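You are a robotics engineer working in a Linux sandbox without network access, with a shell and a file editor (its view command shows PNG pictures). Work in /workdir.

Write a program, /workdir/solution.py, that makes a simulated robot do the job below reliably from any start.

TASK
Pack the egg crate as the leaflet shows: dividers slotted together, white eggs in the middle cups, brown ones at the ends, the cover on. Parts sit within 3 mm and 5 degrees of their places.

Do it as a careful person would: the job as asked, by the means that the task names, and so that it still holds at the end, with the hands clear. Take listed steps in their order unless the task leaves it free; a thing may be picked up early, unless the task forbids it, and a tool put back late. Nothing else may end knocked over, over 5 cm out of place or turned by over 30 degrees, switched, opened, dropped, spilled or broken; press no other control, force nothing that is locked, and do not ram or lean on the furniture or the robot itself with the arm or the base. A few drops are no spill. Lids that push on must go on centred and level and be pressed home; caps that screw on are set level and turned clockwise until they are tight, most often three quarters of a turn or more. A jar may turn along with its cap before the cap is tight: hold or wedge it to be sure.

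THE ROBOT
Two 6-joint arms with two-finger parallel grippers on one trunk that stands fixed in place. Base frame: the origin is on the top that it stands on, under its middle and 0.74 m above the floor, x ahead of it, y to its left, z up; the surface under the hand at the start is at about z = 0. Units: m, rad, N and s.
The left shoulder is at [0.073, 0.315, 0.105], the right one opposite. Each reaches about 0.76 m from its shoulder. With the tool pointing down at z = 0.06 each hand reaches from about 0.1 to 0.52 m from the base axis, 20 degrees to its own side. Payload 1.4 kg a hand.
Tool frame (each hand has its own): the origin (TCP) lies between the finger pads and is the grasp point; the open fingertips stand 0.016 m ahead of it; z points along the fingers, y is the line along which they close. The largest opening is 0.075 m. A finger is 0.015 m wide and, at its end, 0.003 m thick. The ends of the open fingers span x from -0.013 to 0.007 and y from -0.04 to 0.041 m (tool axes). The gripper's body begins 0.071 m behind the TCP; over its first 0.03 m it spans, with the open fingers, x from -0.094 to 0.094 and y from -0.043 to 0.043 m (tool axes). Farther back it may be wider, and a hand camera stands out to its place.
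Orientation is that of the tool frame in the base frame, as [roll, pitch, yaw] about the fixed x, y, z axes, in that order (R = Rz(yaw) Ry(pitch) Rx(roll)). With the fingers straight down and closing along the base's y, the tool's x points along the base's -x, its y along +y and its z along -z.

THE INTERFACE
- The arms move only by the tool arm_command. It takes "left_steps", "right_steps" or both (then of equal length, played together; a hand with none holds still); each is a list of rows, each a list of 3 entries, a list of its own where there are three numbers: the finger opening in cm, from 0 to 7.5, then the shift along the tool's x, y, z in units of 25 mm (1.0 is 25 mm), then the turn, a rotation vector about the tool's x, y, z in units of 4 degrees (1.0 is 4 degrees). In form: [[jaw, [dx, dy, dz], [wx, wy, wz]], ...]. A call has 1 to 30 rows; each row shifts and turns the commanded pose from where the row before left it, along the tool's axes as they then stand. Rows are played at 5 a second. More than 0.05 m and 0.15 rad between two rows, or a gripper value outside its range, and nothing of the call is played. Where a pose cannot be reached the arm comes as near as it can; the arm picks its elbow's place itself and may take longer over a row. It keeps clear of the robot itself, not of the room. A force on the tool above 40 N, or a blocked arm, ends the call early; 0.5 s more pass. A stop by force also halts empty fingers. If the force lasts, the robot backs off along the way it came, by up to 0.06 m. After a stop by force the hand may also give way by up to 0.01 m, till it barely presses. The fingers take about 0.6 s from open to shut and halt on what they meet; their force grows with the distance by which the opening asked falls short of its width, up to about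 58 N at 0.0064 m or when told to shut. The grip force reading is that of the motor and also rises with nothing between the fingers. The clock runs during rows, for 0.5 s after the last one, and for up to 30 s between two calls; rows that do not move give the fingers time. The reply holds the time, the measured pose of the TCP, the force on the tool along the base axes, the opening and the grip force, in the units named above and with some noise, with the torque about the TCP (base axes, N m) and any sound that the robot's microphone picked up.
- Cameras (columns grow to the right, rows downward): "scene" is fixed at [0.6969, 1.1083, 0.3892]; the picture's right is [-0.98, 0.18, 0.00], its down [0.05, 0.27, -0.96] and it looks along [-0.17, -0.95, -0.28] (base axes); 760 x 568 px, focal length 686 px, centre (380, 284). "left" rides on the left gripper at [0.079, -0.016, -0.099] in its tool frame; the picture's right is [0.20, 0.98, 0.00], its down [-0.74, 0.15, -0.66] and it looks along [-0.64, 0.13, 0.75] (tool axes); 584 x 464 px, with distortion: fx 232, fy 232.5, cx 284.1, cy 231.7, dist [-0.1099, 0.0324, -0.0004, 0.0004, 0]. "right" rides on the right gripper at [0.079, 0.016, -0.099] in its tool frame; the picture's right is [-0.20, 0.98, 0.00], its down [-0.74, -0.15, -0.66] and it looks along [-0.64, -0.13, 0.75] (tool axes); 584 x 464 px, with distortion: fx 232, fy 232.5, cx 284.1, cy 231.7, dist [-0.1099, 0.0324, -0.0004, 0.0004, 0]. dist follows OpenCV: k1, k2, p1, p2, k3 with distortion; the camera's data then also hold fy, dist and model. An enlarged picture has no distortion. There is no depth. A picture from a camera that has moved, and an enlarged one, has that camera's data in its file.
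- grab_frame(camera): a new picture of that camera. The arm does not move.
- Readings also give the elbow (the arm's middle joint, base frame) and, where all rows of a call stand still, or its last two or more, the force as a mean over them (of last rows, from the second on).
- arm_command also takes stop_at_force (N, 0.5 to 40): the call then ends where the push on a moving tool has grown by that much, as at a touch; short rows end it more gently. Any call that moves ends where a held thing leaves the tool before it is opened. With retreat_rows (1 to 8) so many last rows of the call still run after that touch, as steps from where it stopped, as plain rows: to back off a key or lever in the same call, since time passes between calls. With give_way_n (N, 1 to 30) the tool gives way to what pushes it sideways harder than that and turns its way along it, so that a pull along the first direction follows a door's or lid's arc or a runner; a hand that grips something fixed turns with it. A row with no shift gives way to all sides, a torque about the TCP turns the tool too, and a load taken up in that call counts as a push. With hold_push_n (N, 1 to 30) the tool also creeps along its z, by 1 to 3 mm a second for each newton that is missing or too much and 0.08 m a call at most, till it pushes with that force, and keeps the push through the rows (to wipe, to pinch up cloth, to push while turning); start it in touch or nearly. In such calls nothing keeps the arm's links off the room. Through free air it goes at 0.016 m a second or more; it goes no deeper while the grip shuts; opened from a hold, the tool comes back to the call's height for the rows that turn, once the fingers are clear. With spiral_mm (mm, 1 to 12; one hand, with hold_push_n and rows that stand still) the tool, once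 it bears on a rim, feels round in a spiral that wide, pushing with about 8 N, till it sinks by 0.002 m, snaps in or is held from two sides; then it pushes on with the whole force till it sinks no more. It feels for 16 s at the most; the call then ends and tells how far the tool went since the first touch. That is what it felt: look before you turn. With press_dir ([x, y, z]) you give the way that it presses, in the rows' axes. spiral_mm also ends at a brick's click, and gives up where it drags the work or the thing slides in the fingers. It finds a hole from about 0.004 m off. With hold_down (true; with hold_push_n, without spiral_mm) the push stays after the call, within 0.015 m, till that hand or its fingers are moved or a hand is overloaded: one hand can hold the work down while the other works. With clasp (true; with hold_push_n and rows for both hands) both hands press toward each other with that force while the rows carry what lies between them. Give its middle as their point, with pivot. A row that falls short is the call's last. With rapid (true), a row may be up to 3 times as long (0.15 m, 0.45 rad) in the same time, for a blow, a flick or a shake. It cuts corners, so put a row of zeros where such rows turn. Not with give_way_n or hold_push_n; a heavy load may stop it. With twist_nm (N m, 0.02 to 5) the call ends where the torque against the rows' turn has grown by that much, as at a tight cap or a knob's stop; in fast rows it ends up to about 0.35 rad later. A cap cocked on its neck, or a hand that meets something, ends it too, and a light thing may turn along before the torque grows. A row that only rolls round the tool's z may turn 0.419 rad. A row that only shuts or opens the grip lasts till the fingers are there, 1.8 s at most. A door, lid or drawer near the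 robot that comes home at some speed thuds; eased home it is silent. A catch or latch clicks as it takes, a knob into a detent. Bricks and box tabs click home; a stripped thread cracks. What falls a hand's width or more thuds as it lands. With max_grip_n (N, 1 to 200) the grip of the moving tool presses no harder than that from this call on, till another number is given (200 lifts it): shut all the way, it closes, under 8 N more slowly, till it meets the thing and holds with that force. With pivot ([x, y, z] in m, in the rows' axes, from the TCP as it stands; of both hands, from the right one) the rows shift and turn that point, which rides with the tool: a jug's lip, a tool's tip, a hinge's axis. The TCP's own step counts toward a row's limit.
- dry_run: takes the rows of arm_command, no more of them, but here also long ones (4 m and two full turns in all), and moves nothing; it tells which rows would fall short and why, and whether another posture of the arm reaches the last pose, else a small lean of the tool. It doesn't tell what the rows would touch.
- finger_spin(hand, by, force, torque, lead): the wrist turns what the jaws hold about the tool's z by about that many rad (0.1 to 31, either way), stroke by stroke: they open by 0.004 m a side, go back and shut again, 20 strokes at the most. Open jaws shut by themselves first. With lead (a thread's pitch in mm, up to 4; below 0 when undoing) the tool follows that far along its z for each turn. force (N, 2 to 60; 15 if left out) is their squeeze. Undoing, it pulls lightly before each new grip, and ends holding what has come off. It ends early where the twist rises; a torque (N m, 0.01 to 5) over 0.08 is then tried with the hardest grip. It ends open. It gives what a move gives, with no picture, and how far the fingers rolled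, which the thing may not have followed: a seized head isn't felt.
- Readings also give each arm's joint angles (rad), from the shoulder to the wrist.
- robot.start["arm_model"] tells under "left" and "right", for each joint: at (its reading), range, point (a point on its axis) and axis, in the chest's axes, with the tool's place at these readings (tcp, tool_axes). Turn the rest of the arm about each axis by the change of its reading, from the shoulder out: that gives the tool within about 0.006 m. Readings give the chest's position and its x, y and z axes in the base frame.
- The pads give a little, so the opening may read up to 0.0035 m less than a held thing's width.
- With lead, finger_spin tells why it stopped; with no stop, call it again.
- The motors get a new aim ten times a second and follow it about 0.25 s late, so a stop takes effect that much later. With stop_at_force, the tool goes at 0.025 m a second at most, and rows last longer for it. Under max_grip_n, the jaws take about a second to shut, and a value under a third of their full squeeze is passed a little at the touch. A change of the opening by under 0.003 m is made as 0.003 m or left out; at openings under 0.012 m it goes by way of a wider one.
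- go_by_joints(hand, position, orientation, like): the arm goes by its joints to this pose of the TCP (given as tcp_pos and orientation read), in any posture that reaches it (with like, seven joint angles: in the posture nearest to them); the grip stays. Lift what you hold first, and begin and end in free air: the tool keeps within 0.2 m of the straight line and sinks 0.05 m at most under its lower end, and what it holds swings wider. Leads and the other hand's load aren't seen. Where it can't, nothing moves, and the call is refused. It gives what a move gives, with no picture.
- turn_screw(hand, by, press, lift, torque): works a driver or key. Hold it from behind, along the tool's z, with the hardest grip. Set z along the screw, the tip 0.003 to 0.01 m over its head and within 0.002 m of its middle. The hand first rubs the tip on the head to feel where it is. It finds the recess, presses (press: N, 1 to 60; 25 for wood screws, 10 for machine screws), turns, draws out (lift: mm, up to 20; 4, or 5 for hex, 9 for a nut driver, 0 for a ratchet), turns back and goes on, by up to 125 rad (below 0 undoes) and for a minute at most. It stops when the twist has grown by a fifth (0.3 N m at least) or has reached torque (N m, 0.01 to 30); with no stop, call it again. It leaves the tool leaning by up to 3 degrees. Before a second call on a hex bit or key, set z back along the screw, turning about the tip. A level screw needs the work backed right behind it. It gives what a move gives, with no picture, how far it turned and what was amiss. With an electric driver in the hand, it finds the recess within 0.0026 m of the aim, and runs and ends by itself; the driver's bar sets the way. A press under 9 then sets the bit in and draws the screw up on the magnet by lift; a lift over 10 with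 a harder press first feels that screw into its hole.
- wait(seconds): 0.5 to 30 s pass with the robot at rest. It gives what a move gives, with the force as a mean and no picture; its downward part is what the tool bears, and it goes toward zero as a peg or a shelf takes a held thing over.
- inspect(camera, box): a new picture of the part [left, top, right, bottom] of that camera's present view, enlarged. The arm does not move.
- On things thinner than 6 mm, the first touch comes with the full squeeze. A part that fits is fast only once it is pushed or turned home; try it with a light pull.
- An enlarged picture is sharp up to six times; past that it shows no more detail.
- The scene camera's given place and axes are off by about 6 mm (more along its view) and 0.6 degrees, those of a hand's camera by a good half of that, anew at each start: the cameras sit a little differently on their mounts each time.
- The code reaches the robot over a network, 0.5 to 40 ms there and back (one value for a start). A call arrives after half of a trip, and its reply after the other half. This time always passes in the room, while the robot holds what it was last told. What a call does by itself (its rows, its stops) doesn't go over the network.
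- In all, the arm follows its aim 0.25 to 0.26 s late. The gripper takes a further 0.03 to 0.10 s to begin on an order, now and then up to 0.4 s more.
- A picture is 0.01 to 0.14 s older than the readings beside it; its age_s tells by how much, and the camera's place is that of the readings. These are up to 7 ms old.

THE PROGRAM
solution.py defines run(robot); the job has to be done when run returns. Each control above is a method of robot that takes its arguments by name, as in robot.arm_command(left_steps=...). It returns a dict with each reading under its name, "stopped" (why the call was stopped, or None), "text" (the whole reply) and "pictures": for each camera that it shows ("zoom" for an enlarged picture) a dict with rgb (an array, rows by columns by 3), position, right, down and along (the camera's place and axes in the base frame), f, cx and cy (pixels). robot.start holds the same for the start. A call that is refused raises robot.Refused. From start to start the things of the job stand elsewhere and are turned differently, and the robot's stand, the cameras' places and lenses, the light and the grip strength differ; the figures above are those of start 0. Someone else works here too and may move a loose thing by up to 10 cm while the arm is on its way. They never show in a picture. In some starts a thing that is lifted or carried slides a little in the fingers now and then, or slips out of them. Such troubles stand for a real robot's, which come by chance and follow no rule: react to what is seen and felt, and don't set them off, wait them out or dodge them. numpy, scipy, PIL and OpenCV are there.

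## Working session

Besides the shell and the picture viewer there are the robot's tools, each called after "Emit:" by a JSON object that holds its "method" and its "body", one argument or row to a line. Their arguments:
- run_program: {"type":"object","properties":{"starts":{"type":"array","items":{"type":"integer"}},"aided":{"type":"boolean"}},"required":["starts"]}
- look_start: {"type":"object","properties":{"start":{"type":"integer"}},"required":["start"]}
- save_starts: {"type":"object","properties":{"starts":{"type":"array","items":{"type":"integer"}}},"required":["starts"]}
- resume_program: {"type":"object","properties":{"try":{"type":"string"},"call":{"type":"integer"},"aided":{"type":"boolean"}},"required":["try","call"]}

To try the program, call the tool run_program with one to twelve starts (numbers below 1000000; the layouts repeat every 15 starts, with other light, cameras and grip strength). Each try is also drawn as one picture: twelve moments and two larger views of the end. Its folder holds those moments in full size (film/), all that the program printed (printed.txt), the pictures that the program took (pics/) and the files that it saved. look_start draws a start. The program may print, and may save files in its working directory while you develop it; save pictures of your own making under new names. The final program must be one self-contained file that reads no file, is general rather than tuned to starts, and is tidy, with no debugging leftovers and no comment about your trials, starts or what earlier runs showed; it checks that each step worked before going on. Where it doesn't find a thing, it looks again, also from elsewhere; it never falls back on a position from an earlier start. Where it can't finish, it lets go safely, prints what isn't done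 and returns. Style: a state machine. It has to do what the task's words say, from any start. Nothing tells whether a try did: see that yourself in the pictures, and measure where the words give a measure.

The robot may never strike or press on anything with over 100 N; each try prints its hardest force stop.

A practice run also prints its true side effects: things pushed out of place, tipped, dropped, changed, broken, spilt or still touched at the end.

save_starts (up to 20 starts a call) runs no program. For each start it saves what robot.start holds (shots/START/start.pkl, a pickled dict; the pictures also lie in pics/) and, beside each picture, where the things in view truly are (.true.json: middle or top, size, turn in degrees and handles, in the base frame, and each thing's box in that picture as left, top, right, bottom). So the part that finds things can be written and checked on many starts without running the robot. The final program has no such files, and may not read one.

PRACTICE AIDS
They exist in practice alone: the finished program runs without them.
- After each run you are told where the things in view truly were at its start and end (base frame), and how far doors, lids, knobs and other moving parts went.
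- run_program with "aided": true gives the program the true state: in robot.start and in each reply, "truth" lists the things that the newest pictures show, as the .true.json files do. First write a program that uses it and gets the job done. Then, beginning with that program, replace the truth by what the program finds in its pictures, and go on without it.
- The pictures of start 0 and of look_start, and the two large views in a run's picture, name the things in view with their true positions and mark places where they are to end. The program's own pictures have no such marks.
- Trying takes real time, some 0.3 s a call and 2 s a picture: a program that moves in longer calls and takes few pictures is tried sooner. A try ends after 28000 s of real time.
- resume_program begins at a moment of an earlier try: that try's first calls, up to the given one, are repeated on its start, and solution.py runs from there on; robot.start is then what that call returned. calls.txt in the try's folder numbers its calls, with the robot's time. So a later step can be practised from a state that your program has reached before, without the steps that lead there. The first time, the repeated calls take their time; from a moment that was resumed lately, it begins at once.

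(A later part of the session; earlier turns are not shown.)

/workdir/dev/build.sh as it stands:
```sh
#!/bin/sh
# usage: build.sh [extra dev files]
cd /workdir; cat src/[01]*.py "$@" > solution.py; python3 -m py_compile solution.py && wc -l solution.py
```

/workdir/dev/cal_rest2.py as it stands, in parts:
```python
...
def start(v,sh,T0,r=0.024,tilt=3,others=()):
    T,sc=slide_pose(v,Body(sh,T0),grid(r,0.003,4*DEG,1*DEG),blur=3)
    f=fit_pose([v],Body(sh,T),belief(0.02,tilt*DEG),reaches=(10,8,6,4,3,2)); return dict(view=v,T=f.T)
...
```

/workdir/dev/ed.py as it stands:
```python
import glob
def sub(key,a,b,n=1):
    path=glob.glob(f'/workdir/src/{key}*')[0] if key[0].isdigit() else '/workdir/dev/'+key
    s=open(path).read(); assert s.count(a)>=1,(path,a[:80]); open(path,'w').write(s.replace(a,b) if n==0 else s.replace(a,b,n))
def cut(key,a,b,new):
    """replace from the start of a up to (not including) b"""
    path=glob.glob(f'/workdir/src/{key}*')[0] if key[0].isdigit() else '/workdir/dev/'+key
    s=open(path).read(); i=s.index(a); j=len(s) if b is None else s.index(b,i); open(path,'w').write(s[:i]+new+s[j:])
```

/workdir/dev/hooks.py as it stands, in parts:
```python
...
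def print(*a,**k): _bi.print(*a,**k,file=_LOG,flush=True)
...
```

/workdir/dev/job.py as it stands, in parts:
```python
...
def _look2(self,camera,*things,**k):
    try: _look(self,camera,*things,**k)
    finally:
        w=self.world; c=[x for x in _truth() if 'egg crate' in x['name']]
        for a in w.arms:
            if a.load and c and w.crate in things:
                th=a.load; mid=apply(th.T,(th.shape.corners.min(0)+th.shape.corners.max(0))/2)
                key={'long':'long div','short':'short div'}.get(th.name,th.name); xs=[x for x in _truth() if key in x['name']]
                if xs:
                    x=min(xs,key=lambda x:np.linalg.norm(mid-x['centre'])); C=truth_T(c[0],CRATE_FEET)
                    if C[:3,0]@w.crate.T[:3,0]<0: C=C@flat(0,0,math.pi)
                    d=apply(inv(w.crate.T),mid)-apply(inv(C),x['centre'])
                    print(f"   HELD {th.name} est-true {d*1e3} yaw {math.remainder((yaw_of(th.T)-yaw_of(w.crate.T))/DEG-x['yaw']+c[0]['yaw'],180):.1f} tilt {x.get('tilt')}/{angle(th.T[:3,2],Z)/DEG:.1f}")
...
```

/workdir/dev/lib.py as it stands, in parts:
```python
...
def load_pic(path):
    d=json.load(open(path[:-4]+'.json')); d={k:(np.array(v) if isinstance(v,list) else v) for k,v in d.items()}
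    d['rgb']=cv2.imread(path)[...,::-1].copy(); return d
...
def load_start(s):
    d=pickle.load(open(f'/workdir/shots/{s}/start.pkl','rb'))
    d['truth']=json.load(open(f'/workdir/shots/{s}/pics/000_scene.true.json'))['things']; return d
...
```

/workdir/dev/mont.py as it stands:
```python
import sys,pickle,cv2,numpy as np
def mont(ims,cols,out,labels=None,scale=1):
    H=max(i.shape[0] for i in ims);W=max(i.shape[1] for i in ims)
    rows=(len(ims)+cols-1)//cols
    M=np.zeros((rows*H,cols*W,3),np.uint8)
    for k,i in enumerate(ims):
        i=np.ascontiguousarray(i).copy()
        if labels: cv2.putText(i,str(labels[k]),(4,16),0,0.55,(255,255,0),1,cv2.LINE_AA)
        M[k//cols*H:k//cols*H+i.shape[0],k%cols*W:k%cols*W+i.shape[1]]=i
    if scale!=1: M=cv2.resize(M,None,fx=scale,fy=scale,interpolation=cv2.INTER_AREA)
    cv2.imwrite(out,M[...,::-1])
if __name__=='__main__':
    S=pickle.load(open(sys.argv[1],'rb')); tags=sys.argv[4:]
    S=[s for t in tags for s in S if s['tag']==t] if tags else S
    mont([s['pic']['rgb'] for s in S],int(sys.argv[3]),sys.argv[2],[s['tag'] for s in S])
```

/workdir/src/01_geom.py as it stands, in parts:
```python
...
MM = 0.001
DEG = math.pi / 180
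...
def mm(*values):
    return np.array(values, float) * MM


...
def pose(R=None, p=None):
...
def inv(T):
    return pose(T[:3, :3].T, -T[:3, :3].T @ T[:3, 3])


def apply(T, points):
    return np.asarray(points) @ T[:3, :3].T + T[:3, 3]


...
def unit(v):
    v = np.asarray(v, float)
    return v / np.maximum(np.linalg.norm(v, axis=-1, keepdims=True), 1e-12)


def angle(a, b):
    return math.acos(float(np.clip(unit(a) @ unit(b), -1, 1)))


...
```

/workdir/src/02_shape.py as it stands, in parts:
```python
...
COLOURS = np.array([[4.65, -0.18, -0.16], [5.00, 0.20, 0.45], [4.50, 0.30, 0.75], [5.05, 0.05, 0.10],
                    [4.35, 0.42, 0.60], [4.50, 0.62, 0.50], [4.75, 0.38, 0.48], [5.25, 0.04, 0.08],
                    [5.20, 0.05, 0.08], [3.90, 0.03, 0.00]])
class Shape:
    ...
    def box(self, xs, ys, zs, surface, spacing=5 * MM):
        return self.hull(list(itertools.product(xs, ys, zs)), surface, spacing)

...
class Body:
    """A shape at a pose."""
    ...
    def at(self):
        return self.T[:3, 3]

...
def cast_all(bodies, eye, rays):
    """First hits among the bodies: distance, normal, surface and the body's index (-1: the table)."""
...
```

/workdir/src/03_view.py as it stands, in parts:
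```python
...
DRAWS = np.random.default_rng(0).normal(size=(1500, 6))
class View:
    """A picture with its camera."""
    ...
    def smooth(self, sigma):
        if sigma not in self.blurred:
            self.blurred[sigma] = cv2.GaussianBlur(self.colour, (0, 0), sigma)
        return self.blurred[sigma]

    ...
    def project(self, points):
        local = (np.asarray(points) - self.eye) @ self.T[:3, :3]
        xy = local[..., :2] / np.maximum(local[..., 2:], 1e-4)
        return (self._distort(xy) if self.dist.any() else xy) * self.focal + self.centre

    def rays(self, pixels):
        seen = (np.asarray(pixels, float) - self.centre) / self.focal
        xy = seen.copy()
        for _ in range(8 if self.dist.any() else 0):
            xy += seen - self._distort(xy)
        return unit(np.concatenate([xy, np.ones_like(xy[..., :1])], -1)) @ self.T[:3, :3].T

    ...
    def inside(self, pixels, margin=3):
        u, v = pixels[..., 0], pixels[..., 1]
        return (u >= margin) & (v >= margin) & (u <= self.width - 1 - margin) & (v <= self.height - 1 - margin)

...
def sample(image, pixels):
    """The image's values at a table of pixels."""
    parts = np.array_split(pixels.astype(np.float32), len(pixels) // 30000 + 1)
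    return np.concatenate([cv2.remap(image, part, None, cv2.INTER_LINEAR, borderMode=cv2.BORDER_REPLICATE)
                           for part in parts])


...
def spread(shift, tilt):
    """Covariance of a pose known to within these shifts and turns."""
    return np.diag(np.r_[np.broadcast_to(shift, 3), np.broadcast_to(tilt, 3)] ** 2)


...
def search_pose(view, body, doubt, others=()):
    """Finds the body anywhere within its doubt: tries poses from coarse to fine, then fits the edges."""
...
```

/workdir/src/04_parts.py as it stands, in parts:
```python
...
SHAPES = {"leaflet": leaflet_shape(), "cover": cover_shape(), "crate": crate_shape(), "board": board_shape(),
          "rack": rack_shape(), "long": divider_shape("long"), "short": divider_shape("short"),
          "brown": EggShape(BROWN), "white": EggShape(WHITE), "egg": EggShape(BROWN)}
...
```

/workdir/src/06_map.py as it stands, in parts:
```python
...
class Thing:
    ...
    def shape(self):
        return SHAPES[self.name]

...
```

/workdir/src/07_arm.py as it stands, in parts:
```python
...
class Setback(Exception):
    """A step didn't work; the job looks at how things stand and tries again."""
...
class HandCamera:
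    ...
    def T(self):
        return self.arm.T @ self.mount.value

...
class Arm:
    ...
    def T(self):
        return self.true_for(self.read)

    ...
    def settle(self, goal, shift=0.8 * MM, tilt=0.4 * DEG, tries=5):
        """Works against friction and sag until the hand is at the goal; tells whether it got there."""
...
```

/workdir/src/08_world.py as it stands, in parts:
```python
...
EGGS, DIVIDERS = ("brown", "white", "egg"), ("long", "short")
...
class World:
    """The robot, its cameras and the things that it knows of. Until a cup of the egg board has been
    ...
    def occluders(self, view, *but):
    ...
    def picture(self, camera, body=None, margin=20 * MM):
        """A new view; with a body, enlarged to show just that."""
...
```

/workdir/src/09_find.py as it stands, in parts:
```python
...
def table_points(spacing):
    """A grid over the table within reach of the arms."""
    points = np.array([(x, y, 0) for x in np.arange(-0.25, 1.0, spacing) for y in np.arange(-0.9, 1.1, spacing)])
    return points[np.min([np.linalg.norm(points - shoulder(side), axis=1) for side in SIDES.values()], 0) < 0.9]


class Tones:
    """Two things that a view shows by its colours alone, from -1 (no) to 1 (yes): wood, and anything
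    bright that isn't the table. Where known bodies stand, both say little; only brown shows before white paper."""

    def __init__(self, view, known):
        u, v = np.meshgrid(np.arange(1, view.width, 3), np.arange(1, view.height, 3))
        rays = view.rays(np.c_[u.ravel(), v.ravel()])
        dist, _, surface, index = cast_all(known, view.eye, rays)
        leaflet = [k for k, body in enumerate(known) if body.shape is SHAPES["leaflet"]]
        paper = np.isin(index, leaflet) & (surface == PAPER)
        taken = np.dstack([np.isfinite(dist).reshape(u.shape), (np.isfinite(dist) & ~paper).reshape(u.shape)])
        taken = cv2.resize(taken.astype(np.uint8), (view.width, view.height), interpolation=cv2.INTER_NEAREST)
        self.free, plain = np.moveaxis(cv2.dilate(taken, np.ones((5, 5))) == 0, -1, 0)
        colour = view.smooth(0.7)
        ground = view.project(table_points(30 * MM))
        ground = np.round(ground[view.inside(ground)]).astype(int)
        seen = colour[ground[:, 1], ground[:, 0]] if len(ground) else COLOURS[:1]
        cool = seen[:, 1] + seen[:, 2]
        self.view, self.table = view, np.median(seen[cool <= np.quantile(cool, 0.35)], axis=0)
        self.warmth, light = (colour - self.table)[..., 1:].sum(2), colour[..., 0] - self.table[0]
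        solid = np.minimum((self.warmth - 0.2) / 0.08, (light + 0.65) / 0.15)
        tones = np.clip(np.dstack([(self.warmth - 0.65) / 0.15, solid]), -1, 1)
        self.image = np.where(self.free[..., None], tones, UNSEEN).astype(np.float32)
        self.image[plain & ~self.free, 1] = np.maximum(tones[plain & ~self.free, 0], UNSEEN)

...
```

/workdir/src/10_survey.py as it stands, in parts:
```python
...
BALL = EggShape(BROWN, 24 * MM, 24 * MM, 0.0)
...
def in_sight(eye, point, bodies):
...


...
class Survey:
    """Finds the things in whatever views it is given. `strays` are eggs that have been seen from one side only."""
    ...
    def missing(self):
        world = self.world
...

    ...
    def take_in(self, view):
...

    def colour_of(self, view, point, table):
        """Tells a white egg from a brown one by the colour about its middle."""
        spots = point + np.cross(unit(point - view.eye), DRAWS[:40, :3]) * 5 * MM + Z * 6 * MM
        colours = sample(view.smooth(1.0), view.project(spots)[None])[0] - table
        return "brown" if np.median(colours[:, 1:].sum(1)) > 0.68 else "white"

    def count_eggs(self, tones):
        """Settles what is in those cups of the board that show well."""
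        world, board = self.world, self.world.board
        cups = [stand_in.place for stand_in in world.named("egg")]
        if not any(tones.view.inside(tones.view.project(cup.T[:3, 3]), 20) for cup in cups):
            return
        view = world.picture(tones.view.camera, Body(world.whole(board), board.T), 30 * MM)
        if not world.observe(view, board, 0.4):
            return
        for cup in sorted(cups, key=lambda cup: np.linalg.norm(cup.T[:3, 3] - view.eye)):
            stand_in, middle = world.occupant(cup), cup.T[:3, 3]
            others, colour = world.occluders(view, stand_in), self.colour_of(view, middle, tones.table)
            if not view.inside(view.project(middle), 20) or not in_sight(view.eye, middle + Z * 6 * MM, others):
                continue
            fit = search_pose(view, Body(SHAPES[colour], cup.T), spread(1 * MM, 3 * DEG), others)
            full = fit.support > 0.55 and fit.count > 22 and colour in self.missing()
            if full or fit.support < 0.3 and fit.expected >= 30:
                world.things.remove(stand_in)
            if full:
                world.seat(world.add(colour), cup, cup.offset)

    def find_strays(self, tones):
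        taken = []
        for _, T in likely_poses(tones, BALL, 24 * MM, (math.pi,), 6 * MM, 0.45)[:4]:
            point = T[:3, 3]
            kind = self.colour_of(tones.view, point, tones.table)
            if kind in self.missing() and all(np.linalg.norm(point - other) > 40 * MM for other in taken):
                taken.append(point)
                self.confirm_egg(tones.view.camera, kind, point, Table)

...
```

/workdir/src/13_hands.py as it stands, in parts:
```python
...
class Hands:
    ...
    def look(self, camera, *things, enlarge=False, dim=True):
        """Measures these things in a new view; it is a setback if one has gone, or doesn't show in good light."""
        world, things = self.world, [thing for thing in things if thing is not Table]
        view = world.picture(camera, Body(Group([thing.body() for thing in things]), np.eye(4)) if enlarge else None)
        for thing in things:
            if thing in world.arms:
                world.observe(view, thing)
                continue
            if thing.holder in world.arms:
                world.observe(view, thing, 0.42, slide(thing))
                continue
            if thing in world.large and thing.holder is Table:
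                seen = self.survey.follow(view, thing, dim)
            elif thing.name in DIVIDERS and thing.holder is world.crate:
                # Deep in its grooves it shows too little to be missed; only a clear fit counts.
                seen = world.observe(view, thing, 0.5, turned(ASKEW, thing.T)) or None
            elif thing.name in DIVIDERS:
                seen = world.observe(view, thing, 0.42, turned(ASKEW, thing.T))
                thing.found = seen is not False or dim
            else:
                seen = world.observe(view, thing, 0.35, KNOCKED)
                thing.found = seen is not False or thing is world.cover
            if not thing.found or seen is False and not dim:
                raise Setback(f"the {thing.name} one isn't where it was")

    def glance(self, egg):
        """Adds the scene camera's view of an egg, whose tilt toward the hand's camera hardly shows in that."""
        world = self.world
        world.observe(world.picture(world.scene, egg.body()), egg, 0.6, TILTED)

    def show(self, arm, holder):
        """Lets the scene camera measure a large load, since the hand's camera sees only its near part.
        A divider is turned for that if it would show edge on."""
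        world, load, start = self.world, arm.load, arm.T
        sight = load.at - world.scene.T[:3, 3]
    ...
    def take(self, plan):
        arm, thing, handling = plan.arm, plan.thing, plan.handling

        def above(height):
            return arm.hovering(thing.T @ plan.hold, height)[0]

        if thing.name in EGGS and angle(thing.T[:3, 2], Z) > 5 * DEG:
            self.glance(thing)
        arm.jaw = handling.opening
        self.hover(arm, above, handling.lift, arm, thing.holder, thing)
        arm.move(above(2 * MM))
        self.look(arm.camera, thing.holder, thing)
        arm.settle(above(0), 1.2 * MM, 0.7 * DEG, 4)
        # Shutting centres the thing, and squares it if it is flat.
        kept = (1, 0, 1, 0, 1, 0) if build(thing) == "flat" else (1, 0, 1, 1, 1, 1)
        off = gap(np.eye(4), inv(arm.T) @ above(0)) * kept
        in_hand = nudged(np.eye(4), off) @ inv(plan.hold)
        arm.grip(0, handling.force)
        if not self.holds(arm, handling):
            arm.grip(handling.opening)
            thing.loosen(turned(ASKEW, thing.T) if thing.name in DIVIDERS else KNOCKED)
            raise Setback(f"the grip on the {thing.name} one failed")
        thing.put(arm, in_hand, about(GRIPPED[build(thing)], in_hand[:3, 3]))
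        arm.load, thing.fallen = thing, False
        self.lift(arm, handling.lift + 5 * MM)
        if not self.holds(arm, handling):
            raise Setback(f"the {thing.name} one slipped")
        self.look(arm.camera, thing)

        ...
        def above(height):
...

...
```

```bash
cd /workdir && python3 - <<'E'
exec(open('/workdir/dev/ed.py').read())
sub('09','''class Tones:
''','''def table_colour(view):
    """The colour of the table: that of the cooler part of what shows where it lies."""
    ground = view.project(table_points(30 * MM))
    ground = np.round(ground[view.inside(ground)]).astype(int)
    seen = view.smooth(0.7)[ground[:, 1], ground[:, 0]] if len(ground) else COLOURS[:1]
    cool = seen[:, 1] + seen[:, 2]
    return np.median(seen[cool <= np.quantile(cool, 0.35)], axis=0)


def egg_colour(view, point, table, others=()):
    """Tells a white egg about a point from a brown one, and whether enough of it shows alike to be sure."""
    spots = point + np.cross(unit(point - view.eye), DRAWS[:80, :3]) * 5 * MM + Z * 5 * MM
    shown = cast_all(others, view.eye, unit(spots - view.eye))[0] > np.linalg.norm(point - view.eye)
    warm = (sample(view.smooth(1.0), view.project(spots)[None])[0] - table)[:, 1:].sum(1) > 0.68
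    brown, white = (shown & warm).mean(), (shown & ~warm).mean()
    return "brown" if brown > white else "white", max(brown, white) > 0.75


class Tones:
''')
cut('09','''        colour = view.smooth(0.7)
''','''        self.warmth, light''','''        self.view, self.table, colour = view, table_colour(view), view.smooth(0.7)
''')
cut('10','    def colour_of(self','    def count_eggs','')
sub('10','''            others, colour = world.occluders(view, stand_in), self.colour_of(view, middle, tones.table)
            if not view.inside(view.project(middle), 20) or not in_sight(view.eye, middle + Z * 6 * MM, others):
                continue
''','''            others = world.occluders(view, stand_in)
            if not view.inside(view.project(middle), 20) or not in_sight(view.eye, middle + Z * 6 * MM, others):
                continue
            colour, sure = egg_colour(view, middle, tones.table, others)
''')
sub('10',"full = fit.support > 0.55","full = sure and fit.support > 0.55")
sub('10',"kind = self.colour_of(tones.view, point, tones.table)","kind = egg_colour(tones.view, point, tones.table)[0]")
sub('13','''        """Measures these things in a new view; it is a setback if one has gone, or doesn't show in good light."""''','''        """A new view, with these things measured; it is a setback if one has gone, or doesn't show in good light."""''')
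sub('13','''                raise Setback(f"the {thing.name} one isn't where it was")

''','''                raise Setback(f"the {thing.name} one isn't where it was")
        return view

    def check_colour(self, view, egg):
        """From close by, an egg may show that its colour was mistaken."""
        colour, sure = egg_colour(view, egg.at, table_colour(view))
        if sure and colour != egg.name:
            egg.name = colour
            raise Setback(f"the egg turns out to be {colour}")

''')
sub('13','''        self.look(arm.camera, thing.holder, thing)
        arm.settle(above(0), 1.2''','''        view = self.look(arm.camera, thing.holder, thing)
        if thing.name in EGGS:
            self.check_colour(view, thing)
        arm.settle(above(0), 1.2''')
E
awk 'length>120 {print FILENAME": "length}' src/*.py; grep -n "_look2" -B1 -A3 dev/job.py | head
sed -i 's/    try: _look(self,camera,\*things,\*\*k)/    try: return _look(self,camera,*things,**k)/' dev/job.py
cat > dev/t31.py <<'E'
exec(open('/workdir/dev/lib.py').read())
import re
# the picture before each egg grip, and those while held
R={'white':[],'brown':[]}
for run in sorted(glob.glob('/workdir/runs/07[0]_start*')+glob.glob('/workdir/runs/066_start*')):
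    for f in sorted(glob.glob(run+'/pics/*_left.png')+glob.glob(run+'/pics/*_right.png')):
        side='left' if 'left' in f else 'right'
        pic=load_pic(f); v=View(pic); s=1 if side=='left' else -1
        M=pose(np.column_stack([unit(np.array([.2*s,.98,0])),unit(np.array([-.74,.15*s,-.66])),unit(np.array([-.64,.13*s,.75]))]),np.array([.079,-.016*s,-.099]))
        p=apply(v.T@inv(M),mm(-3.5,0,10))
        if not 0.012<p[2]<0.062: continue
        a=sample(v.smooth(1.0),v.project(p+np.cross(unit(p-v.eye),unit(DRAWS[:60,:3]))*7*MM)[None])[0]; w=a[:,1:].sum(1)
        if w.std()>0.15: continue
        k='brown' if np.median(w)>0.45 else 'white'
        fit=search_pose(v,Body(BALL if 0 else SHAPES[k],pose(p=p)),spread(4*MM,10*DEG),[])
        if fit.support<0.5: continue
        t=table_colour(v); c,sure=egg_colour(v,fit.T[:3,3],t)
        R[k].append((np.median(w),t[1:].sum(),np.median(w)-t[1:].sum(),c==k,sure,f[14:]))
for k,x in R.items():
    A=np.array([r[:5] for r in x],float); print(k,len(x),'agree',A[:,3].mean(),'sure',A[:,4].mean()); print(np.quantile(A[:,:3],[0,.02,.5,.98,1],axis=0).T)
    for r in x:
        if not(r[3] and r[4]): print('   ',np.round(r[:3],2),r[3:])
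E
cd /tmp && time python3 /workdir/dev/t31.py 2>&1 | head -50
```

```text
34-_look=Hands.look
35:def _look2(self,camera,*things,**k):
36-    try: _look(self,camera,*things,**k)
37-    finally:
38-        w=self.world; c=[x for x in _truth() if 'egg crate' in x['name']]
--
47-                    print(f"   HELD {th.name} est-true {d*1e3} yaw {math.remainder((yaw_of(th.T)-yaw_of(w.crate.T))/DEG-x['yaw']+c[0]['yaw'],180):.1f} tilt {x.get('tilt')}/{angle(th.T[:3,2],Z)/DEG:.1f}")
48:Hands.look=_look2
49-SAVE[:]=[1,'long','short','cover']; VERB[0]=0
50-def _body(robot):
white 84 agree 1.0 sure 1.0
[[-0.     0.012  0.151  0.263  0.28 ]
 [-0.329 -0.315 -0.14   0.121  0.157]
 [ 0.037  0.052  0.295  0.409  0.461]]
brown 204 agree 0.9803921568627451 sure 0.9264705882352942
[[ 0.59   0.613  0.827  1.208  1.448]
 [-0.396 -0.375 -0.134  0.156  0.193]
 [ 0.625  0.679  0.968  1.359  1.412]]
    [0.73 0.03 0.71] (True, np.False_, '066_start67/pics/209_left.png')
    [0.74 0.04 0.7 ] (True, np.False_, '066_start69/pics/157_left.png')
    [0.9  0.11 0.8 ] (False, np.False_, '066_start72/pics/311_left.png')
    [ 0.69 -0.02  0.72] (True, np.False_, '066_start75/pics/234_left.png')
    [0.86 0.19 0.67] (True, np.False_, '070_start76/pics/257_left.png')
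    [0.85 0.18 0.67] (False, np.False_, '070_start76/pics/316_left.png')
    [0.85 0.16 0.7 ] (True, np.False_, '070_start79/pics/243_left.png')
    [0.75 0.13 0.63] (False, np.False_, '070_start79/pics/256_left.png')
    [0.74 0.07 0.67] (True, np.False_, '070_start81/pics/260_left.png')
    [ 0.68 -0.01  0.69] (True, np.False_, '070_start81/pics/276_left.png')
    [ 0.69 -0.02  0.71] (True, np.False_, '070_start81/pics/290_left.png')
    [0.84 0.11 0.73] (True, np.False_, '070_start84/pics/284_left.png')
    [0.82 0.14 0.68] (False, np.False_, '070_start84/pics/316_left.png')
    [0.79 0.08 0.71] (True, np.False_, '070_start84/pics/349_left.png')
    [0.78 0.04 0.74] (True, np.False_, '070_start87/pics/368_left.png')
real	0m56.950s
user	0m51.855s
sys	0m4.895s
```

```bash
cd /workdir && python3 - <<'E'
s=open('dev/t31.py').read()
s=s.replace("t=table_colour(v); c,sure=egg_colour(v,fit.T[:3,3],t)","t=table_colour(v); c,sure=egg_colour(v,fit.T[:3,3],t); t0=table_colour(View(load_pic(run+f'/pics/000_{side}.png'))); g=v.project(table_points(.03)); g=np.round(g[v.inside(g)]).astype(int); cool=v.smooth(.7)[g[:,1],g[:,0],1:].sum(1); Q[k].append((np.median(w)-t0[1:].sum(),np.median(w)-np.quantile(cool,.05),np.median(w)-np.quantile(cool,.02),t0[1:].sum(),np.quantile(cool,.05)))")
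s=s.replace("R={'white':[],'brown':[]}","R={'white':[],'brown':[]}; Q={'white':[],'brown':[]}")
s=s[:s.index("for k,x in R.items()")]+"for k,x in Q.items(): print(k); print(np.quantile(np.array(x),[0,.02,.5,.98,1],axis=0).T)\n"
open('dev/t32.py','w').write(s)
E
cd /tmp && python3 /workdir/dev/t32.py
```

```text
white
[[ 0.315  0.33   0.398  0.506  0.512]
 [ 0.286  0.3    0.409  0.554  0.564]
 [ 0.336  0.342  0.462  0.627  0.664]
 [-0.424 -0.424 -0.249 -0.144 -0.13 ]
 [-0.446 -0.44  -0.263 -0.136 -0.098]]
brown
[[ 0.728  0.926  1.064  1.381  1.548]
 [ 0.892  0.92   1.088  1.448  1.576]
 [ 0.947  0.985  1.14   1.524  1.632]
 [-0.424 -0.424 -0.232 -0.13   0.141]
 [-0.502 -0.463 -0.258 -0.106 -0.083]]
```

```bash
cd /workdir && python3 - <<'E'
exec(open('/workdir/dev/ed.py').read())
sub('09','''def table_colour(view):
    """The colour of the table: that of the cooler part of what shows where it lies."""''','''def table_colour(view, share=0.35):
    """The colour of the table: that of the coolest share of what shows where it lies."""''')
sub('09',"np.quantile(cool, 0.35)","np.quantile(cool, share)")
sub('13',"table_colour(view))","table_colour(view, 0.1))")
E
sed -i 's/t=table_colour(v); c,sure/t=table_colour(v,.1); c,sure/' dev/t31.py; cd /tmp && python3 /workdir/dev/t31.py 2>&1 | head -30
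cat > /workdir/dev/t33.py <<'E'
exec(open('/workdir/dev/fake.py').read())
# replay of the first scene views of a run through the survey
run=sys.argv[1]
class Replay:
    class Refused(Exception): pass
    def __init__(s):
        s.start=dict(load_start(13)); s.start['pictures']={c:load_pic(f'{run}/pics/000_{c}.png') for c in('scene','left','right')}
        s.F=sorted(glob.glob(run+'/pics/00[2-9]_zoom.png'))
    def grab_frame(s,camera): return {'pictures':{camera:load_pic(f'{run}/pics/001_scene.png')}}
    def inspect(s,camera,box):
        P=[load_pic(f) for f in s.F]; v=View(s.start['pictures']['scene']); ray=v.rays(np.array([[(box[0]+box[2])/2,(box[1]+box[3])/2]]))[0]
        k=min(range(len(P)),key=lambda k:angle(View(P[k]).rays(np.array([[P[k]['rgb'].shape[1]/2,P[k]['rgb'].shape[0]/2]]))[0],ray)+0.02*abs(math.log(P[k]['f']*(box[2]-box[0])/v.focal[0]/v.width)))
        return {'pictures':{'zoom':P[k]}}
w=World(Replay()); S=Survey(w); S.take_in(w.picture(w.scene))
print(run[-11:],S.missing(),[(t.name,(t.at[:2]*1e3).round()) for t in w.things if t.name in EGGS])
E
for r in 070_start88 070_start76 070_start77 070_start83 070_start85 070_start89; do python3 /workdir/dev/t33.py /workdir/runs/$r 2>&1 | tail -1 | sed 's/array//g'; done
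```

```text
white 84 agree 1.0 sure 1.0
[[-0.     0.012  0.151  0.263  0.28 ]
 [-0.46  -0.437 -0.263 -0.129 -0.103]
 [ 0.292  0.306  0.412  0.551  0.566]]
brown 204 agree 1.0 sure 1.0
[[ 0.59   0.613  0.827  1.208  1.448]
 [-0.489 -0.457 -0.259 -0.12  -0.087]
 [ 0.892  0.922  1.089  1.449  1.575]]
070_start88 ['white', 'brown'] [('egg', ([104., -58.])), ('egg', ([160.,  -2.])), ('brown', ([215.,  53.])), ('white', ([270.,  -2.])), ('brown', ([215., -58.])), ('brown', ([ 257., -203.]))]
070_start76 ['board', 'white', 'white', 'brown', 'brown', 'brown', 'brown'] [('egg', ([-78., -39.])), ('egg', ([-78.,  39.])), ('egg', ([  0., -39.])), ('egg', ([ 0., 39.])), ('egg', ([ 78., -39.])), ('egg', ([78., 39.]))]
070_start77 ['white'] [('egg', ([ 99., -55.])), ('brown', ([209.,  55.])), ('white', ([264.,   0.])), ('brown', ([154.,  -0.])), ('brown', ([209., -55.])), ('brown', ([ 154., -110.]))]
070_start83 ['leaflet', 'cover', 'crate', 'brown'] [('white', ([ 258., -322.])), ('brown', ([ 259., -244.])), ('brown', ([ 259., -166.])), ('white', ([ 337., -166.])), ('brown', ([ 247., -393.]))]
070_start85 ['board', 'white', 'white', 'brown', 'brown', 'brown', 'brown'] [('egg', ([-78., -39.])), ('egg', ([-78.,  39.])), ('egg', ([  0., -39.])), ('egg', ([ 0., 39.])), ('egg', ([ 78., -39.])), ('egg', ([78., 39.]))]
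070_start89 ['board', 'white', 'white', 'brown', 'brown', 'brown', 'brown'] [('egg', ([-78., -39.])), ('egg', ([-78.,  39.])), ('egg', ([  0., -39.])), ('egg', ([ 0., 39.])), ('egg', ([ 78., -39.])), ('egg', ([78., 39.]))]
```

```bash
cd /workdir && awk 'length>120 {print FILENAME": "length}' src/*.py; sh dev/build.sh; cp -r src bak/src_071; cp solution.py bak/sol_071.py; grep -n "colour_of" solution.py; md5sum solution.py
```

```text
2600 solution.py
efdeed835b303f0b056922295839625c  solution.py
```

Emit:
{"method": "run_program", "body": {
  "starts": [90,91,92,93,94,96,97,98,99,100,101,103]
}}

```text
start 90: the program ran to its end; ended at 451 s after 348 calls; force stops 0; side effects: none; picture: runs/071_start90/film.png
truly, at the start (base frame, m): egg crate middle [0.414, 0.224, 0.014], turned 123.0 degrees; long divider middle [0.619, 0.4, 0.019], turned -135.0 degrees; short divider middle [0.555, 0.463, 0.019], turned -135.0 degrees; short divider middle [0.587, 0.431, 0.019], turned -135.0 degrees; brown hen egg middle [0.247, -0.021, 0.038], turned -135.0 degrees; white hen egg middle [0.302, 0.035, 0.038], turned -135.0 degrees; brown hen egg middle [0.192, -0.076, 0.038], turned -135.0 degrees; brown hen egg middle [0.247, 0.09, 0.038], turned -135.0 degrees; white hen egg middle [0.136, -0.021, 0.038], turned -135.0 degrees; brown hen egg middle [0.192, 0.035, 0.038], turned -135.0 degrees; crate cover middle [0.762, 0.174, 0.047], turned -95.0 degrees; leaflet middle [0.516, -0.177, 0.133], turned -133.0 degrees
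truly, at the end (base frame, m): egg crate middle [0.414, 0.224, 0.014], turned 123.0 degrees; long divider middle [0.414, 0.223, 0.024], turned 123.0 degrees; short divider middle [0.431, 0.198, 0.024], turned -147.0 degrees; short divider middle [0.398, 0.249, 0.024], turned -147.0 degrees; brown hen egg middle [0.406, 0.29, 0.041], turned -87.0 degrees; white hen egg middle [0.389, 0.207, 0.041], turned -100.0 degrees; brown hen egg middle [0.472, 0.19, 0.041], turned -55.0 degrees; brown hen egg middle [0.356, 0.257, 0.041], turned -102.0 degrees; white hen egg middle [0.439, 0.24, 0.041], turned -69.0 degrees; brown hen egg middle [0.422, 0.157, 0.041], turned -90.0 degrees; crate cover middle [0.855, 0.152, 0.047], turned -94.0 degrees; leaflet middle [0.516, -0.177, 0.133], turned -133.0 degrees
The brown one doesn't sit well.
The brown one doesn't sit well.
Setback: the cover one isn't where it was.
Setback: the cover is out of reach.
Setback: the cover is out of reach.
Setback: the cover is out of reach.
Setback: the cover is out of reach.
Setback: the cover is out of reach.
Setback: the cover is out of reach.
Setback: the cover is out of reach.
Setback: the cover is out of reach.
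Setback: the cover is out of reach.
Setback: the cover is out of reach.
Setback: the cover is out of reach.
Setback: the cover is out of reach.
Setback: the cover is out of reach.
Setback: the cover is out of reach.
Setback: the cover is out of reach.
Setback: the cover is out of reach.
Not done: cover not in place.

start 91: the program ran to its end; ended at 453 s after 358 calls; force stops 0; side effects: none; picture: runs/071_start91/film.png
truly, at the start (base frame, m): egg crate middle [0.403, 0.153, 0.014], turned -126.0 degrees; long divider middle [0.583, 0.435, 0.019], turned -135.0 degrees; short divider middle [0.52, 0.499, 0.019], turned -135.0 degrees; short divider middle [0.552, 0.467, 0.019], turned -135.0 degrees; brown hen egg middle [0.211, 0.015, 0.038], turned -135.0 degrees; white hen egg middle [0.267, 0.07, 0.038], turned -135.0 degrees; brown hen egg middle [0.156, -0.04, 0.038], turned -135.0 degrees; brown hen egg middle [0.211, 0.125, 0.038], turned -135.0 degrees; white hen egg middle [0.101, 0.015, 0.038], turned -135.0 degrees; brown hen egg middle [0.156, 0.07, 0.038], turned -135.0 degrees; crate cover middle [0.758, 0.305, 0.047], turned 93.0 degrees; leaflet middle [0.516, -0.074, 0.133], turned -126.0 degrees
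truly, at the end (base frame, m): egg crate middle [0.403, 0.153, 0.014], turned -126.0 degrees; long divider middle [0.403, 0.153, 0.024], turned -126.0 degrees; short divider middle [0.421, 0.177, 0.024], turned 144.0 degrees; short divider middle [0.386, 0.128, 0.024], turned 143.0 degrees; brown hen egg middle [0.463, 0.183, 0.041], turned -67.0 degrees; white hen egg middle [0.379, 0.171, 0.041], turned -81.0 degrees; brown hen egg middle [0.392, 0.087, 0.041], turned -51.0 degrees; brown hen egg middle [0.344, 0.122, 0.041], turned -81.0 degrees; white hen egg middle [0.427, 0.135, 0.041], turned 54.0 degrees; brown hen egg middle [0.415, 0.219, 0.041], turned -141.0 degrees; crate cover middle [0.403, 0.153, 0.058], turned 54.0 degrees; leaflet middle [0.516, -0.074, 0.133], turned -126.0 degrees
Setback: the cover one isn't where it was.
The crate is packed.

start 92: the program ran to its end; ended at 547 s after 421 calls; force stops 0; side effects: none; picture: runs/071_start92/film.png
truly, at the start (base frame, m): egg crate middle [0.405, 0.184, 0.014], turned -94.0 degrees; long divider middle [0.583, 0.364, 0.019], turned -135.0 degrees; short divider middle [0.52, 0.428, 0.019], turned -135.0 degrees; short divider middle [0.552, 0.396, 0.019], turned -135.0 degrees; brown hen egg middle [0.211, -0.056, 0.038], turned -135.0 degrees; white hen egg middle [0.267, -0.001, 0.038], turned -135.0 degrees; brown hen egg middle [0.156, -0.111, 0.038], turned -135.0 degrees; brown hen egg middle [0.211, 0.054, 0.038], turned -135.0 degrees; white hen egg middle [0.101, -0.056, 0.038], turned -135.0 degrees; brown hen egg middle [0.156, -0.001, 0.038], turned -135.0 degrees; crate cover middle [0.778, 0.288, 0.047], turned -179.0 degrees; leaflet middle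 [0.57, -0.136, 0.133], turned -134.0 degrees
truly, at the end (base frame, m): egg crate middle [0.404, 0.184, 0.014], turned -94.0 degrees; long divider middle [0.405, 0.184, 0.024], turned 86.0 degrees; short divider middle [0.402, 0.154, 0.024], turned 176.0 degrees; short divider middle [0.407, 0.214, 0.024], turned 176.0 degrees; brown hen egg middle [0.435, 0.238, 0.042], turned -106.0 degrees; white hen egg middle [0.434, 0.182, 0.041], turned -125.0 degrees; brown hen egg middle [0.43, 0.122, 0.041], turned -108.0 degrees; brown hen egg middle [0.37, 0.126, 0.041], turned -172.0 degrees; white hen egg middle [0.374, 0.186, 0.041], turned -108.0 degrees; brown hen egg middle [0.379, 0.245, 0.041], turned -108.0 degrees; crate cover middle [0.405, 0.184, 0.058], turned 86.0 degrees; leaflet middle [0.57, -0.136, 0.133], turned -134.0 degrees
Setback: the left arm stopped: stopped in row 13 (left hand): the held thing left the tool; the commanded pose is now the measured one.
The brown one doesn't sit well.
Setback: the crate one isn't where it was.
The crate is packed.

start 93: the program ran to its end; ended at 528 s after 420 calls; force stops 0; side effects: none; picture: runs/071_start93/film.png
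truly, at the start (base frame, m): egg crate middle [0.463, 0.164, 0.014], turned 70.0 degrees; long divider middle [0.583, 0.435, 0.019], turned -135.0 degrees; short divider middle [0.52, 0.499, 0.019], turned -135.0 degrees; short divider middle [0.552, 0.467, 0.019], turned -135.0 degrees; brown hen egg middle [0.211, 0.015, 0.038], turned -135.0 degrees; white hen egg middle [0.267, 0.07, 0.038], turned -135.0 degrees; brown hen egg middle [0.03, -0.159, 0.021], turned -45.0 degrees; brown hen egg middle [0.211, 0.125, 0.038], turned -135.0 degrees; white hen egg middle [0.101, 0.015, 0.038], turned -135.0 degrees; brown hen egg middle [0.156, 0.07, 0.038], turned -135.0 degrees; crate cover middle [0.803, 0.331, 0.047], turned 13.0 degrees; leaflet middle [0.544, -0.077, 0.133], turned -135.0 degrees
truly, at the end (base frame, m): egg crate middle [0.462, 0.164, 0.014], turned 70.0 degrees; long divider middle [0.463, 0.165, 0.024], turned -110.0 degrees; short divider middle [0.472, 0.192, 0.024], turned 160.0 degrees; short divider middle [0.453, 0.136, 0.024], turned 160.0 degrees; brown hen egg middle [0.511, 0.21, 0.041], turned -50.0 degrees; white hen egg middle [0.435, 0.175, 0.041], turned -65.0 degrees; brown hen egg middle [0.47, 0.097, 0.041], turned -54.0 degrees; brown hen egg middle [0.414, 0.118, 0.041], turned -64.0 degrees; white hen egg middle [0.491, 0.154, 0.041], turned 11.0 degrees; brown hen egg middle [0.455, 0.231, 0.041], turned -50.0 degrees; crate cover middle [0.462, 0.163, 0.058], turned 70.0 degrees; leaflet middle [0.544, -0.077, 0.133], turned -135.0 degrees
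Setback: the long one doesn't go in.
The crate is packed.

start 94: the program ran to its end; ended at 508 s after 390 calls; force stops 0; side effects: none; picture: runs/071_start94/film.png
truly, at the start (base frame, m): egg crate middle [0.391, 0.246, 0.014], turned -112.0 degrees; long divider middle [0.583, 0.435, 0.019], turned -135.0 degrees; short divider middle [0.52, 0.499, 0.019], turned -135.0 degrees; short divider middle [0.552, 0.467, 0.019], turned -135.0 degrees; brown hen egg middle [0.211, 0.015, 0.038], turned -135.0 degrees; white hen egg middle [0.267, 0.07, 0.038], turned -135.0 degrees; brown hen egg middle [0.156, -0.04, 0.038], turned -135.0 degrees; brown hen egg middle [0.211, 0.125, 0.038], turned -135.0 degrees; white hen egg middle [0.101, 0.015, 0.038], turned -135.0 degrees; brown hen egg middle [0.156, 0.07, 0.038], turned -135.0 degrees; crate cover middle [0.747, 0.358, 0.047], turned -147.0 degrees; leaflet middle [0.499, -0.087, 0.133], turned -138.0 degrees
truly, at the end (base frame, m): egg crate middle [0.391, 0.246, 0.014], turned -112.0 degrees; long divider middle [0.391, 0.245, 0.024], turned -112.0 degrees; short divider middle [0.402, 0.273, 0.024], turned 158.0 degrees; short divider middle [0.38, 0.218, 0.024], turned 158.0 degrees; brown hen egg middle [0.385, 0.312, 0.041], turned -142.0 degrees; white hen egg middle [0.363, 0.257, 0.041], turned -67.0 degrees; brown hen egg middle [0.396, 0.179, 0.041], turned -35.0 degrees; brown hen egg middle [0.341, 0.201, 0.041], turned -66.0 degrees; white hen egg middle [0.419, 0.234, 0.041], turned 37.0 degrees; brown hen egg middle [0.441, 0.29, 0.041], turned -36.0 degrees; crate cover middle [0.391, 0.245, 0.058], turned -112.0 degrees; leaflet middle [0.499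, -0.087, 0.133], turned -138.0 degrees
Setback: the cover one isn't where it was.
Setback: the cover one isn't where it was.
The crate is packed.

start 96: the program ran to its end; ended at 485 s after 385 calls; force stops 0; side effects: none; picture: runs/071_start96/film.png
truly, at the start (base frame, m): egg crate middle [0.451, 0.149, 0.014], turned 54.0 degrees; long divider middle [0.583, 0.435, 0.019], turned -135.0 degrees; short divider middle [0.52, 0.499, 0.019], turned -135.0 degrees; short divider middle [0.552, 0.467, 0.019], turned -135.0 degrees; brown hen egg middle [0.211, 0.015, 0.038], turned -135.0 degrees; white hen egg middle [0.267, 0.07, 0.038], turned -135.0 degrees; brown hen egg middle [0.156, -0.04, 0.038], turned -135.0 degrees; brown hen egg middle [0.264, 0.327, 0.028], turned 132.0 degrees; white hen egg middle [0.101, 0.015, 0.038], turned -135.0 degrees; brown hen egg middle [0.156, 0.07, 0.038], turned -135.0 degrees; crate cover middle [0.735, 0.329, 0.047], turned -61.0 degrees; leaflet middle [0.507, -0.114, 0.133], turned -133.0 degrees
truly, at the end (base frame, m): egg crate middle [0.451, 0.149, 0.014], turned 54.0 degrees; long divider middle [0.451, 0.148, 0.024], turned -126.0 degrees; short divider middle [0.469, 0.173, 0.024], turned 144.0 degrees; short divider middle [0.433, 0.124, 0.024], turned 144.0 degrees; brown hen egg middle [0.439, 0.083, 0.041], turned -67.0 degrees; white hen egg middle [0.427, 0.166, 0.041], turned -171.0 degrees; brown hen egg middle [0.511, 0.179, 0.041], turned -141.0 degrees; brown hen egg middle [0.391, 0.118, 0.041], turned 98.0 degrees; white hen egg middle [0.475, 0.131, 0.041], turned 39.0 degrees; brown hen egg middle [0.462, 0.215, 0.041], turned -141.0 degrees; crate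 cover middle [0.45, 0.15, 0.058], turned -126.0 degrees; leaflet middle [0.507, -0.114, 0.133], turned -133.0 degrees
The crate is packed.

start 97: the program ran to its end; ended at 436 s after 349 calls; force stops 0; side effects: none; picture: runs/071_start97/film.png
truly, at the start (base frame, m): egg crate middle [0.435, 0.182, 0.014], turned 41.0 degrees; long divider middle [0.583, 0.364, 0.019], turned -135.0 degrees; short divider middle [0.52, 0.428, 0.019], turned -135.0 degrees; short divider middle [0.552, 0.396, 0.019], turned -135.0 degrees; brown hen egg middle [0.211, -0.056, 0.038], turned -135.0 degrees; white hen egg middle [0.267, -0.001, 0.038], turned -135.0 degrees; brown hen egg middle [0.156, -0.111, 0.038], turned -135.0 degrees; brown hen egg middle [0.211, 0.054, 0.038], turned -135.0 degrees; white hen egg middle [0.101, -0.056, 0.038], turned -135.0 degrees; brown hen egg middle [0.156, -0.001, 0.038], turned -135.0 degrees; crate cover middle [0.774, 0.342, 0.047], turned 122.0 degrees; leaflet middle [0.524, -0.142, 0.133], turned -131.0 degrees
truly, at the end (base frame, m): egg crate middle [0.435, 0.182, 0.014], turned 41.0 degrees; short divider middle [0.458, 0.201, 0.024], turned 131.0 degrees; short divider middle [0.412, 0.163, 0.024], turned 131.0 degrees; brown hen egg middle [0.41, 0.12, 0.041], turned -79.0 degrees; white hen egg middle [0.455, 0.159, 0.041], turned -92.0 degrees; brown hen egg middle [0.37, 0.165, 0.041], turned -64.0 degrees; brown hen egg middle [0.5, 0.199, 0.041], turned -79.0 degrees; white hen egg middle [0.415, 0.205, 0.041], turned -63.0 degrees; brown hen egg middle [0.461, 0.244, 0.041], turned -79.0 degrees; crate cover middle [0.435, 0.181, 0.058], turned 41.0 degrees; leaflet middle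 [0.524, -0.142, 0.133], turned -131.0 degrees
The crate is packed.

start 98: the program ran to its end; ended at 575 s after 442 calls; force stops 0; side effects: none; picture: runs/071_start98/film.png
truly, at the start (base frame, m): egg crate middle [0.277, 0.104, 0.014], turned 13.0 degrees; long divider middle [0.305, 0.32, 0.019], turned -90.0 degrees; short divider middle [0.215, 0.32, 0.019], turned -90.0 degrees; short divider middle [0.26, 0.32, 0.019], turned -90.0 degrees; brown hen egg middle [0.499, -0.245, 0.022], turned 99.0 degrees; white hen egg middle [0.339, -0.162, 0.038], turned -90.0 degrees; brown hen egg middle [0.25, -0.388, 0.021], turned -91.0 degrees; brown hen egg middle [0.261, -0.162, 0.038], turned -90.0 degrees; white hen egg middle [0.261, -0.318, 0.038], turned -90.0 degrees; brown hen egg middle [0.261, -0.24, 0.038], turned -90.0 degrees; crate cover middle [0.465, 0.387, 0.047], turned 133.0 degrees; leaflet middle [0.618, -0.171, 0.133], turned -93.0 degrees
truly, at the end (base frame, m): egg crate middle [0.277, 0.104, 0.014], turned 13.0 degrees; long divider middle [0.277, 0.104, 0.024], turned -167.0 degrees; short divider middle [0.306, 0.111, 0.024], turned 103.0 degrees; short divider middle [0.248, 0.097, 0.024], turned 103.0 degrees; brown hen egg middle [0.329, 0.147, 0.041], turned 1.0 degrees; white hen egg middle [0.284, 0.075, 0.041], turned -62.0 degrees; brown hen egg middle [0.342, 0.088, 0.041], turned 48.0 degrees; brown hen egg middle [0.226, 0.061, 0.041], turned -62.0 degrees; white hen egg middle [0.27, 0.133, 0.041], turned 15.0 degrees; brown hen egg middle [0.212, 0.119, 0.041], turned -17.0 degrees; crate cover middle [0.277, 0.103, 0.058], turned -167.0 degrees; leaflet middle [0.618, -0.171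, 0.133], turned -93.0 degrees
Setback: the right arm stopped: stopped in row 6 (right hand): the held thing left the tool; the commanded pose is now the measured one.
The crate is packed.

start 99: the program ran to its end; ended at 636 s after 479 calls; force stops 0; side effects: none; picture: runs/071_start99/film.png
truly, at the start (base frame, m): egg crate middle [0.428, 0.185, 0.014], turned -59.0 degrees; long divider middle [0.583, 0.364, 0.019], turned -135.0 degrees; short divider middle [0.52, 0.428, 0.019], turned -135.0 degrees; short divider middle [0.552, 0.396, 0.019], turned -135.0 degrees; brown hen egg middle [0.211, -0.056, 0.038], turned -135.0 degrees; white hen egg middle [0.267, -0.001, 0.038], turned -135.0 degrees; brown hen egg middle [0.156, -0.111, 0.038], turned -135.0 degrees; brown hen egg middle [0.332, 0.161, 0.023], turned -90.0 degrees; white hen egg middle [0.101, -0.056, 0.038], turned -135.0 degrees; brown hen egg middle [0.156, -0.001, 0.038], turned -135.0 degrees; crate cover middle [0.734, 0.197, 0.047], turned 47.0 degrees; leaflet middle [0.527, -0.087, 0.133], turned -136.0 degrees
truly, at the end (base frame, m): egg crate middle [0.428, 0.185, 0.014], turned -59.0 degrees; long divider middle [0.428, 0.185, 0.024], turned 121.0 degrees; short divider middle [0.443, 0.16, 0.024], turned -149.0 degrees; short divider middle [0.413, 0.211, 0.024], turned -149.0 degrees; brown hen egg middle [0.422, 0.252, 0.041], turned -89.0 degrees; white hen egg middle [0.454, 0.201, 0.041], turned -89.0 degrees; brown hen egg middle [0.434, 0.119, 0.041], turned -73.0 degrees; brown hen egg middle [0.485, 0.15, 0.041], turned 133.0 degrees; white hen egg middle [0.402, 0.17, 0.041], turned -71.0 degrees; brown hen egg middle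 [0.371, 0.221, 0.041], turned -73.0 degrees; crate cover middle [0.428, 0.186, 0.058], turned -58.0 degrees; leaflet middle [0.527, -0.087, 0.133], turned -136.0 degrees
The brown one doesn't sit well.
The crate is packed.

start 100: the program ran to its end; ended at 605 s after 454 calls; force stops 0; side effects: none; picture: runs/071_start100/film.png
truly, at the start (base frame, m): egg crate middle [0.49, 0.213, 0.014], turned 150.0 degrees; long divider middle [0.619, 0.4, 0.019], turned -135.0 degrees; short divider middle [0.555, 0.463, 0.019], turned -135.0 degrees; short divider middle [0.587, 0.431, 0.019], turned -135.0 degrees; brown hen egg middle [0.247, -0.021, 0.038], turned -135.0 degrees; white hen egg middle [0.302, 0.035, 0.038], turned -135.0 degrees; brown hen egg middle [0.195, -0.169, 0.021], turned -12.0 degrees; brown hen egg middle [0.247, 0.09, 0.038], turned -135.0 degrees; white hen egg middle [0.136, -0.021, 0.038], turned -135.0 degrees; brown hen egg middle [0.192, 0.035, 0.038], turned -135.0 degrees; crate cover middle [0.819, 0.236, 0.047], turned -84.0 degrees; leaflet middle [0.495, -0.159, 0.133], turned -143.0 degrees
truly, at the end (base frame, m): egg crate middle [0.49, 0.213, 0.014], turned 150.0 degrees; long divider middle [0.49, 0.212, 0.024], turned 150.0 degrees; short divider middle [0.515, 0.197, 0.024], turned -121.0 degrees; short divider middle [0.464, 0.227, 0.024], turned -120.0 degrees; brown hen egg middle [0.527, 0.157, 0.041], turned -61.0 degrees; white hen egg middle [0.474, 0.187, 0.041], turned -76.0 degrees; brown hen egg middle [0.557, 0.208, 0.041], turned 0.0 degrees; brown hen egg middle [0.423, 0.217, 0.041], turned -75.0 degrees; white hen egg middle [0.505, 0.239, 0.041], turned -44.0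 degrees; brown hen egg middle [0.453, 0.269, 0.041], turned -150.0 degrees; crate cover middle [0.49, 0.212, 0.058], turned 150.0 degrees; leaflet middle [0.495, -0.159, 0.133], turned -143.0 degrees
The brown one doesn't sit well.
The crate is packed.

start 101: the program ran to its end; ended at 796 s after 541 calls; force stops 0; side effects: none; picture: runs/071_start101/film.png
truly, at the start (base frame, m): egg crate middle [0.334, 0.289, 0.014], turned -134.0 degrees; long divider middle [0.513, 0.506, 0.019], turned -135.0 degrees; short divider middle [0.449, 0.569, 0.019], turned -135.0 degrees; short divider middle [0.481, 0.537, 0.019], turned -135.0 degrees; brown hen egg middle [0.141, 0.086, 0.038], turned -135.0 degrees; white hen egg middle [0.196, 0.141, 0.038], turned -135.0 degrees; brown hen egg middle [0.086, 0.03, 0.038], turned -135.0 degrees; brown hen egg middle [0.141, 0.196, 0.038], turned -135.0 degrees; white hen egg middle [0.03, 0.086, 0.038], turned -135.0 degrees; brown hen egg middle [0.086, 0.141, 0.038], turned -135.0 degrees; crate cover middle [0.635, 0.395, 0.047], turned -13.0 degrees; leaflet middle [0.372, -0.007, 0.133], turned -141.0 degrees
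truly, at the end (base frame, m): egg crate middle [0.334, 0.289, 0.014], turned -134.0 degrees; long divider middle [0.334, 0.288, 0.024], turned -134.0 degrees; short divider middle [0.354, 0.31, 0.024], turned 136.0 degrees; short divider middle [0.313, 0.267, 0.024], turned 136.0 degrees; brown hen egg middle [0.271, 0.266, 0.041], turned -57.0 degrees; white hen egg middle [0.356, 0.268, 0.041], turned -99.0 degrees; brown hen egg middle [0.354, 0.353, 0.041], turned 47.0 degrees; brown hen egg middle [0.397, 0.311, 0.041], turned -44.0 degrees; white hen egg middle [0.312, 0.309, 0.041], turned 0.0 degrees; brown hen egg middle [0.314, 0.225, 0.041], turned -179.0 degrees; crate cover middle [0.333, 0.289, 0.058], turned 46.0 degrees; leaflet middle [0.372, -0.007, 0.133], turned -141.0 degrees
Setback: the left arm stopped: stopped in row 8 (left hand): the held thing left the tool; the commanded pose is now the measured one.
The brown one doesn't sit well.
The brown one doesn't sit well.
The brown one doesn't sit well.
The white one doesn't sit well.
The crate is packed.

start 103: the program ran to its end; ended at 484 s after 383 calls; force stops 0; side effects: none; picture: runs/071_start103/film.png
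truly, at the start (base frame, m): egg crate middle [0.329, 0.21, 0.014], turned 101.0 degrees; long divider middle [0.583, 0.364, 0.019], turned -135.0 degrees; short divider middle [0.52, 0.428, 0.019], turned -135.0 degrees; short divider middle [0.552, 0.396, 0.019], turned -135.0 degrees; brown hen egg middle [0.211, -0.056, 0.038], turned -135.0 degrees; white hen egg middle [0.267, -0.001, 0.038], turned -135.0 degrees; brown hen egg middle [0.253, -0.202, 0.028], turned -48.0 degrees; brown hen egg middle [0.211, 0.054, 0.038], turned -135.0 degrees; white hen egg middle [0.101, -0.056, 0.038], turned -135.0 degrees; brown hen egg middle [0.156, -0.001, 0.038], turned -135.0 degrees; crate cover middle [0.724, 0.17, 0.047], turned -125.0 degrees; leaflet middle [0.522, -0.124, 0.133], turned -135.0 degrees
truly, at the end (base frame, m): egg crate middle [0.328, 0.21, 0.014], turned 101.0 degrees; long divider middle [0.329, 0.21, 0.024], turned 100.0 degrees; short divider middle [0.334, 0.18, 0.024], turned -169.0 degrees; short divider middle [0.323, 0.239, 0.024], turned -169.0 degrees; brown hen egg middle [0.347, 0.274, 0.041], turned -94.0 degrees; white hen egg middle [0.299, 0.204, 0.041], turned -110.0 degrees; brown hen egg middle [0.31, 0.145, 0.041], turned -26.0 degrees; brown hen egg middle [0.288, 0.263, 0.041], turned -110.0 degrees; white hen egg middle [0.358, 0.215, 0.041], turned -79.0 degrees; brown hen egg middle [0.369, 0.156, 0.041], turned -94.0 degrees; crate cover middle [0.329, 0.209, 0.058], turned -80.0 degrees
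The crate is packed.
```

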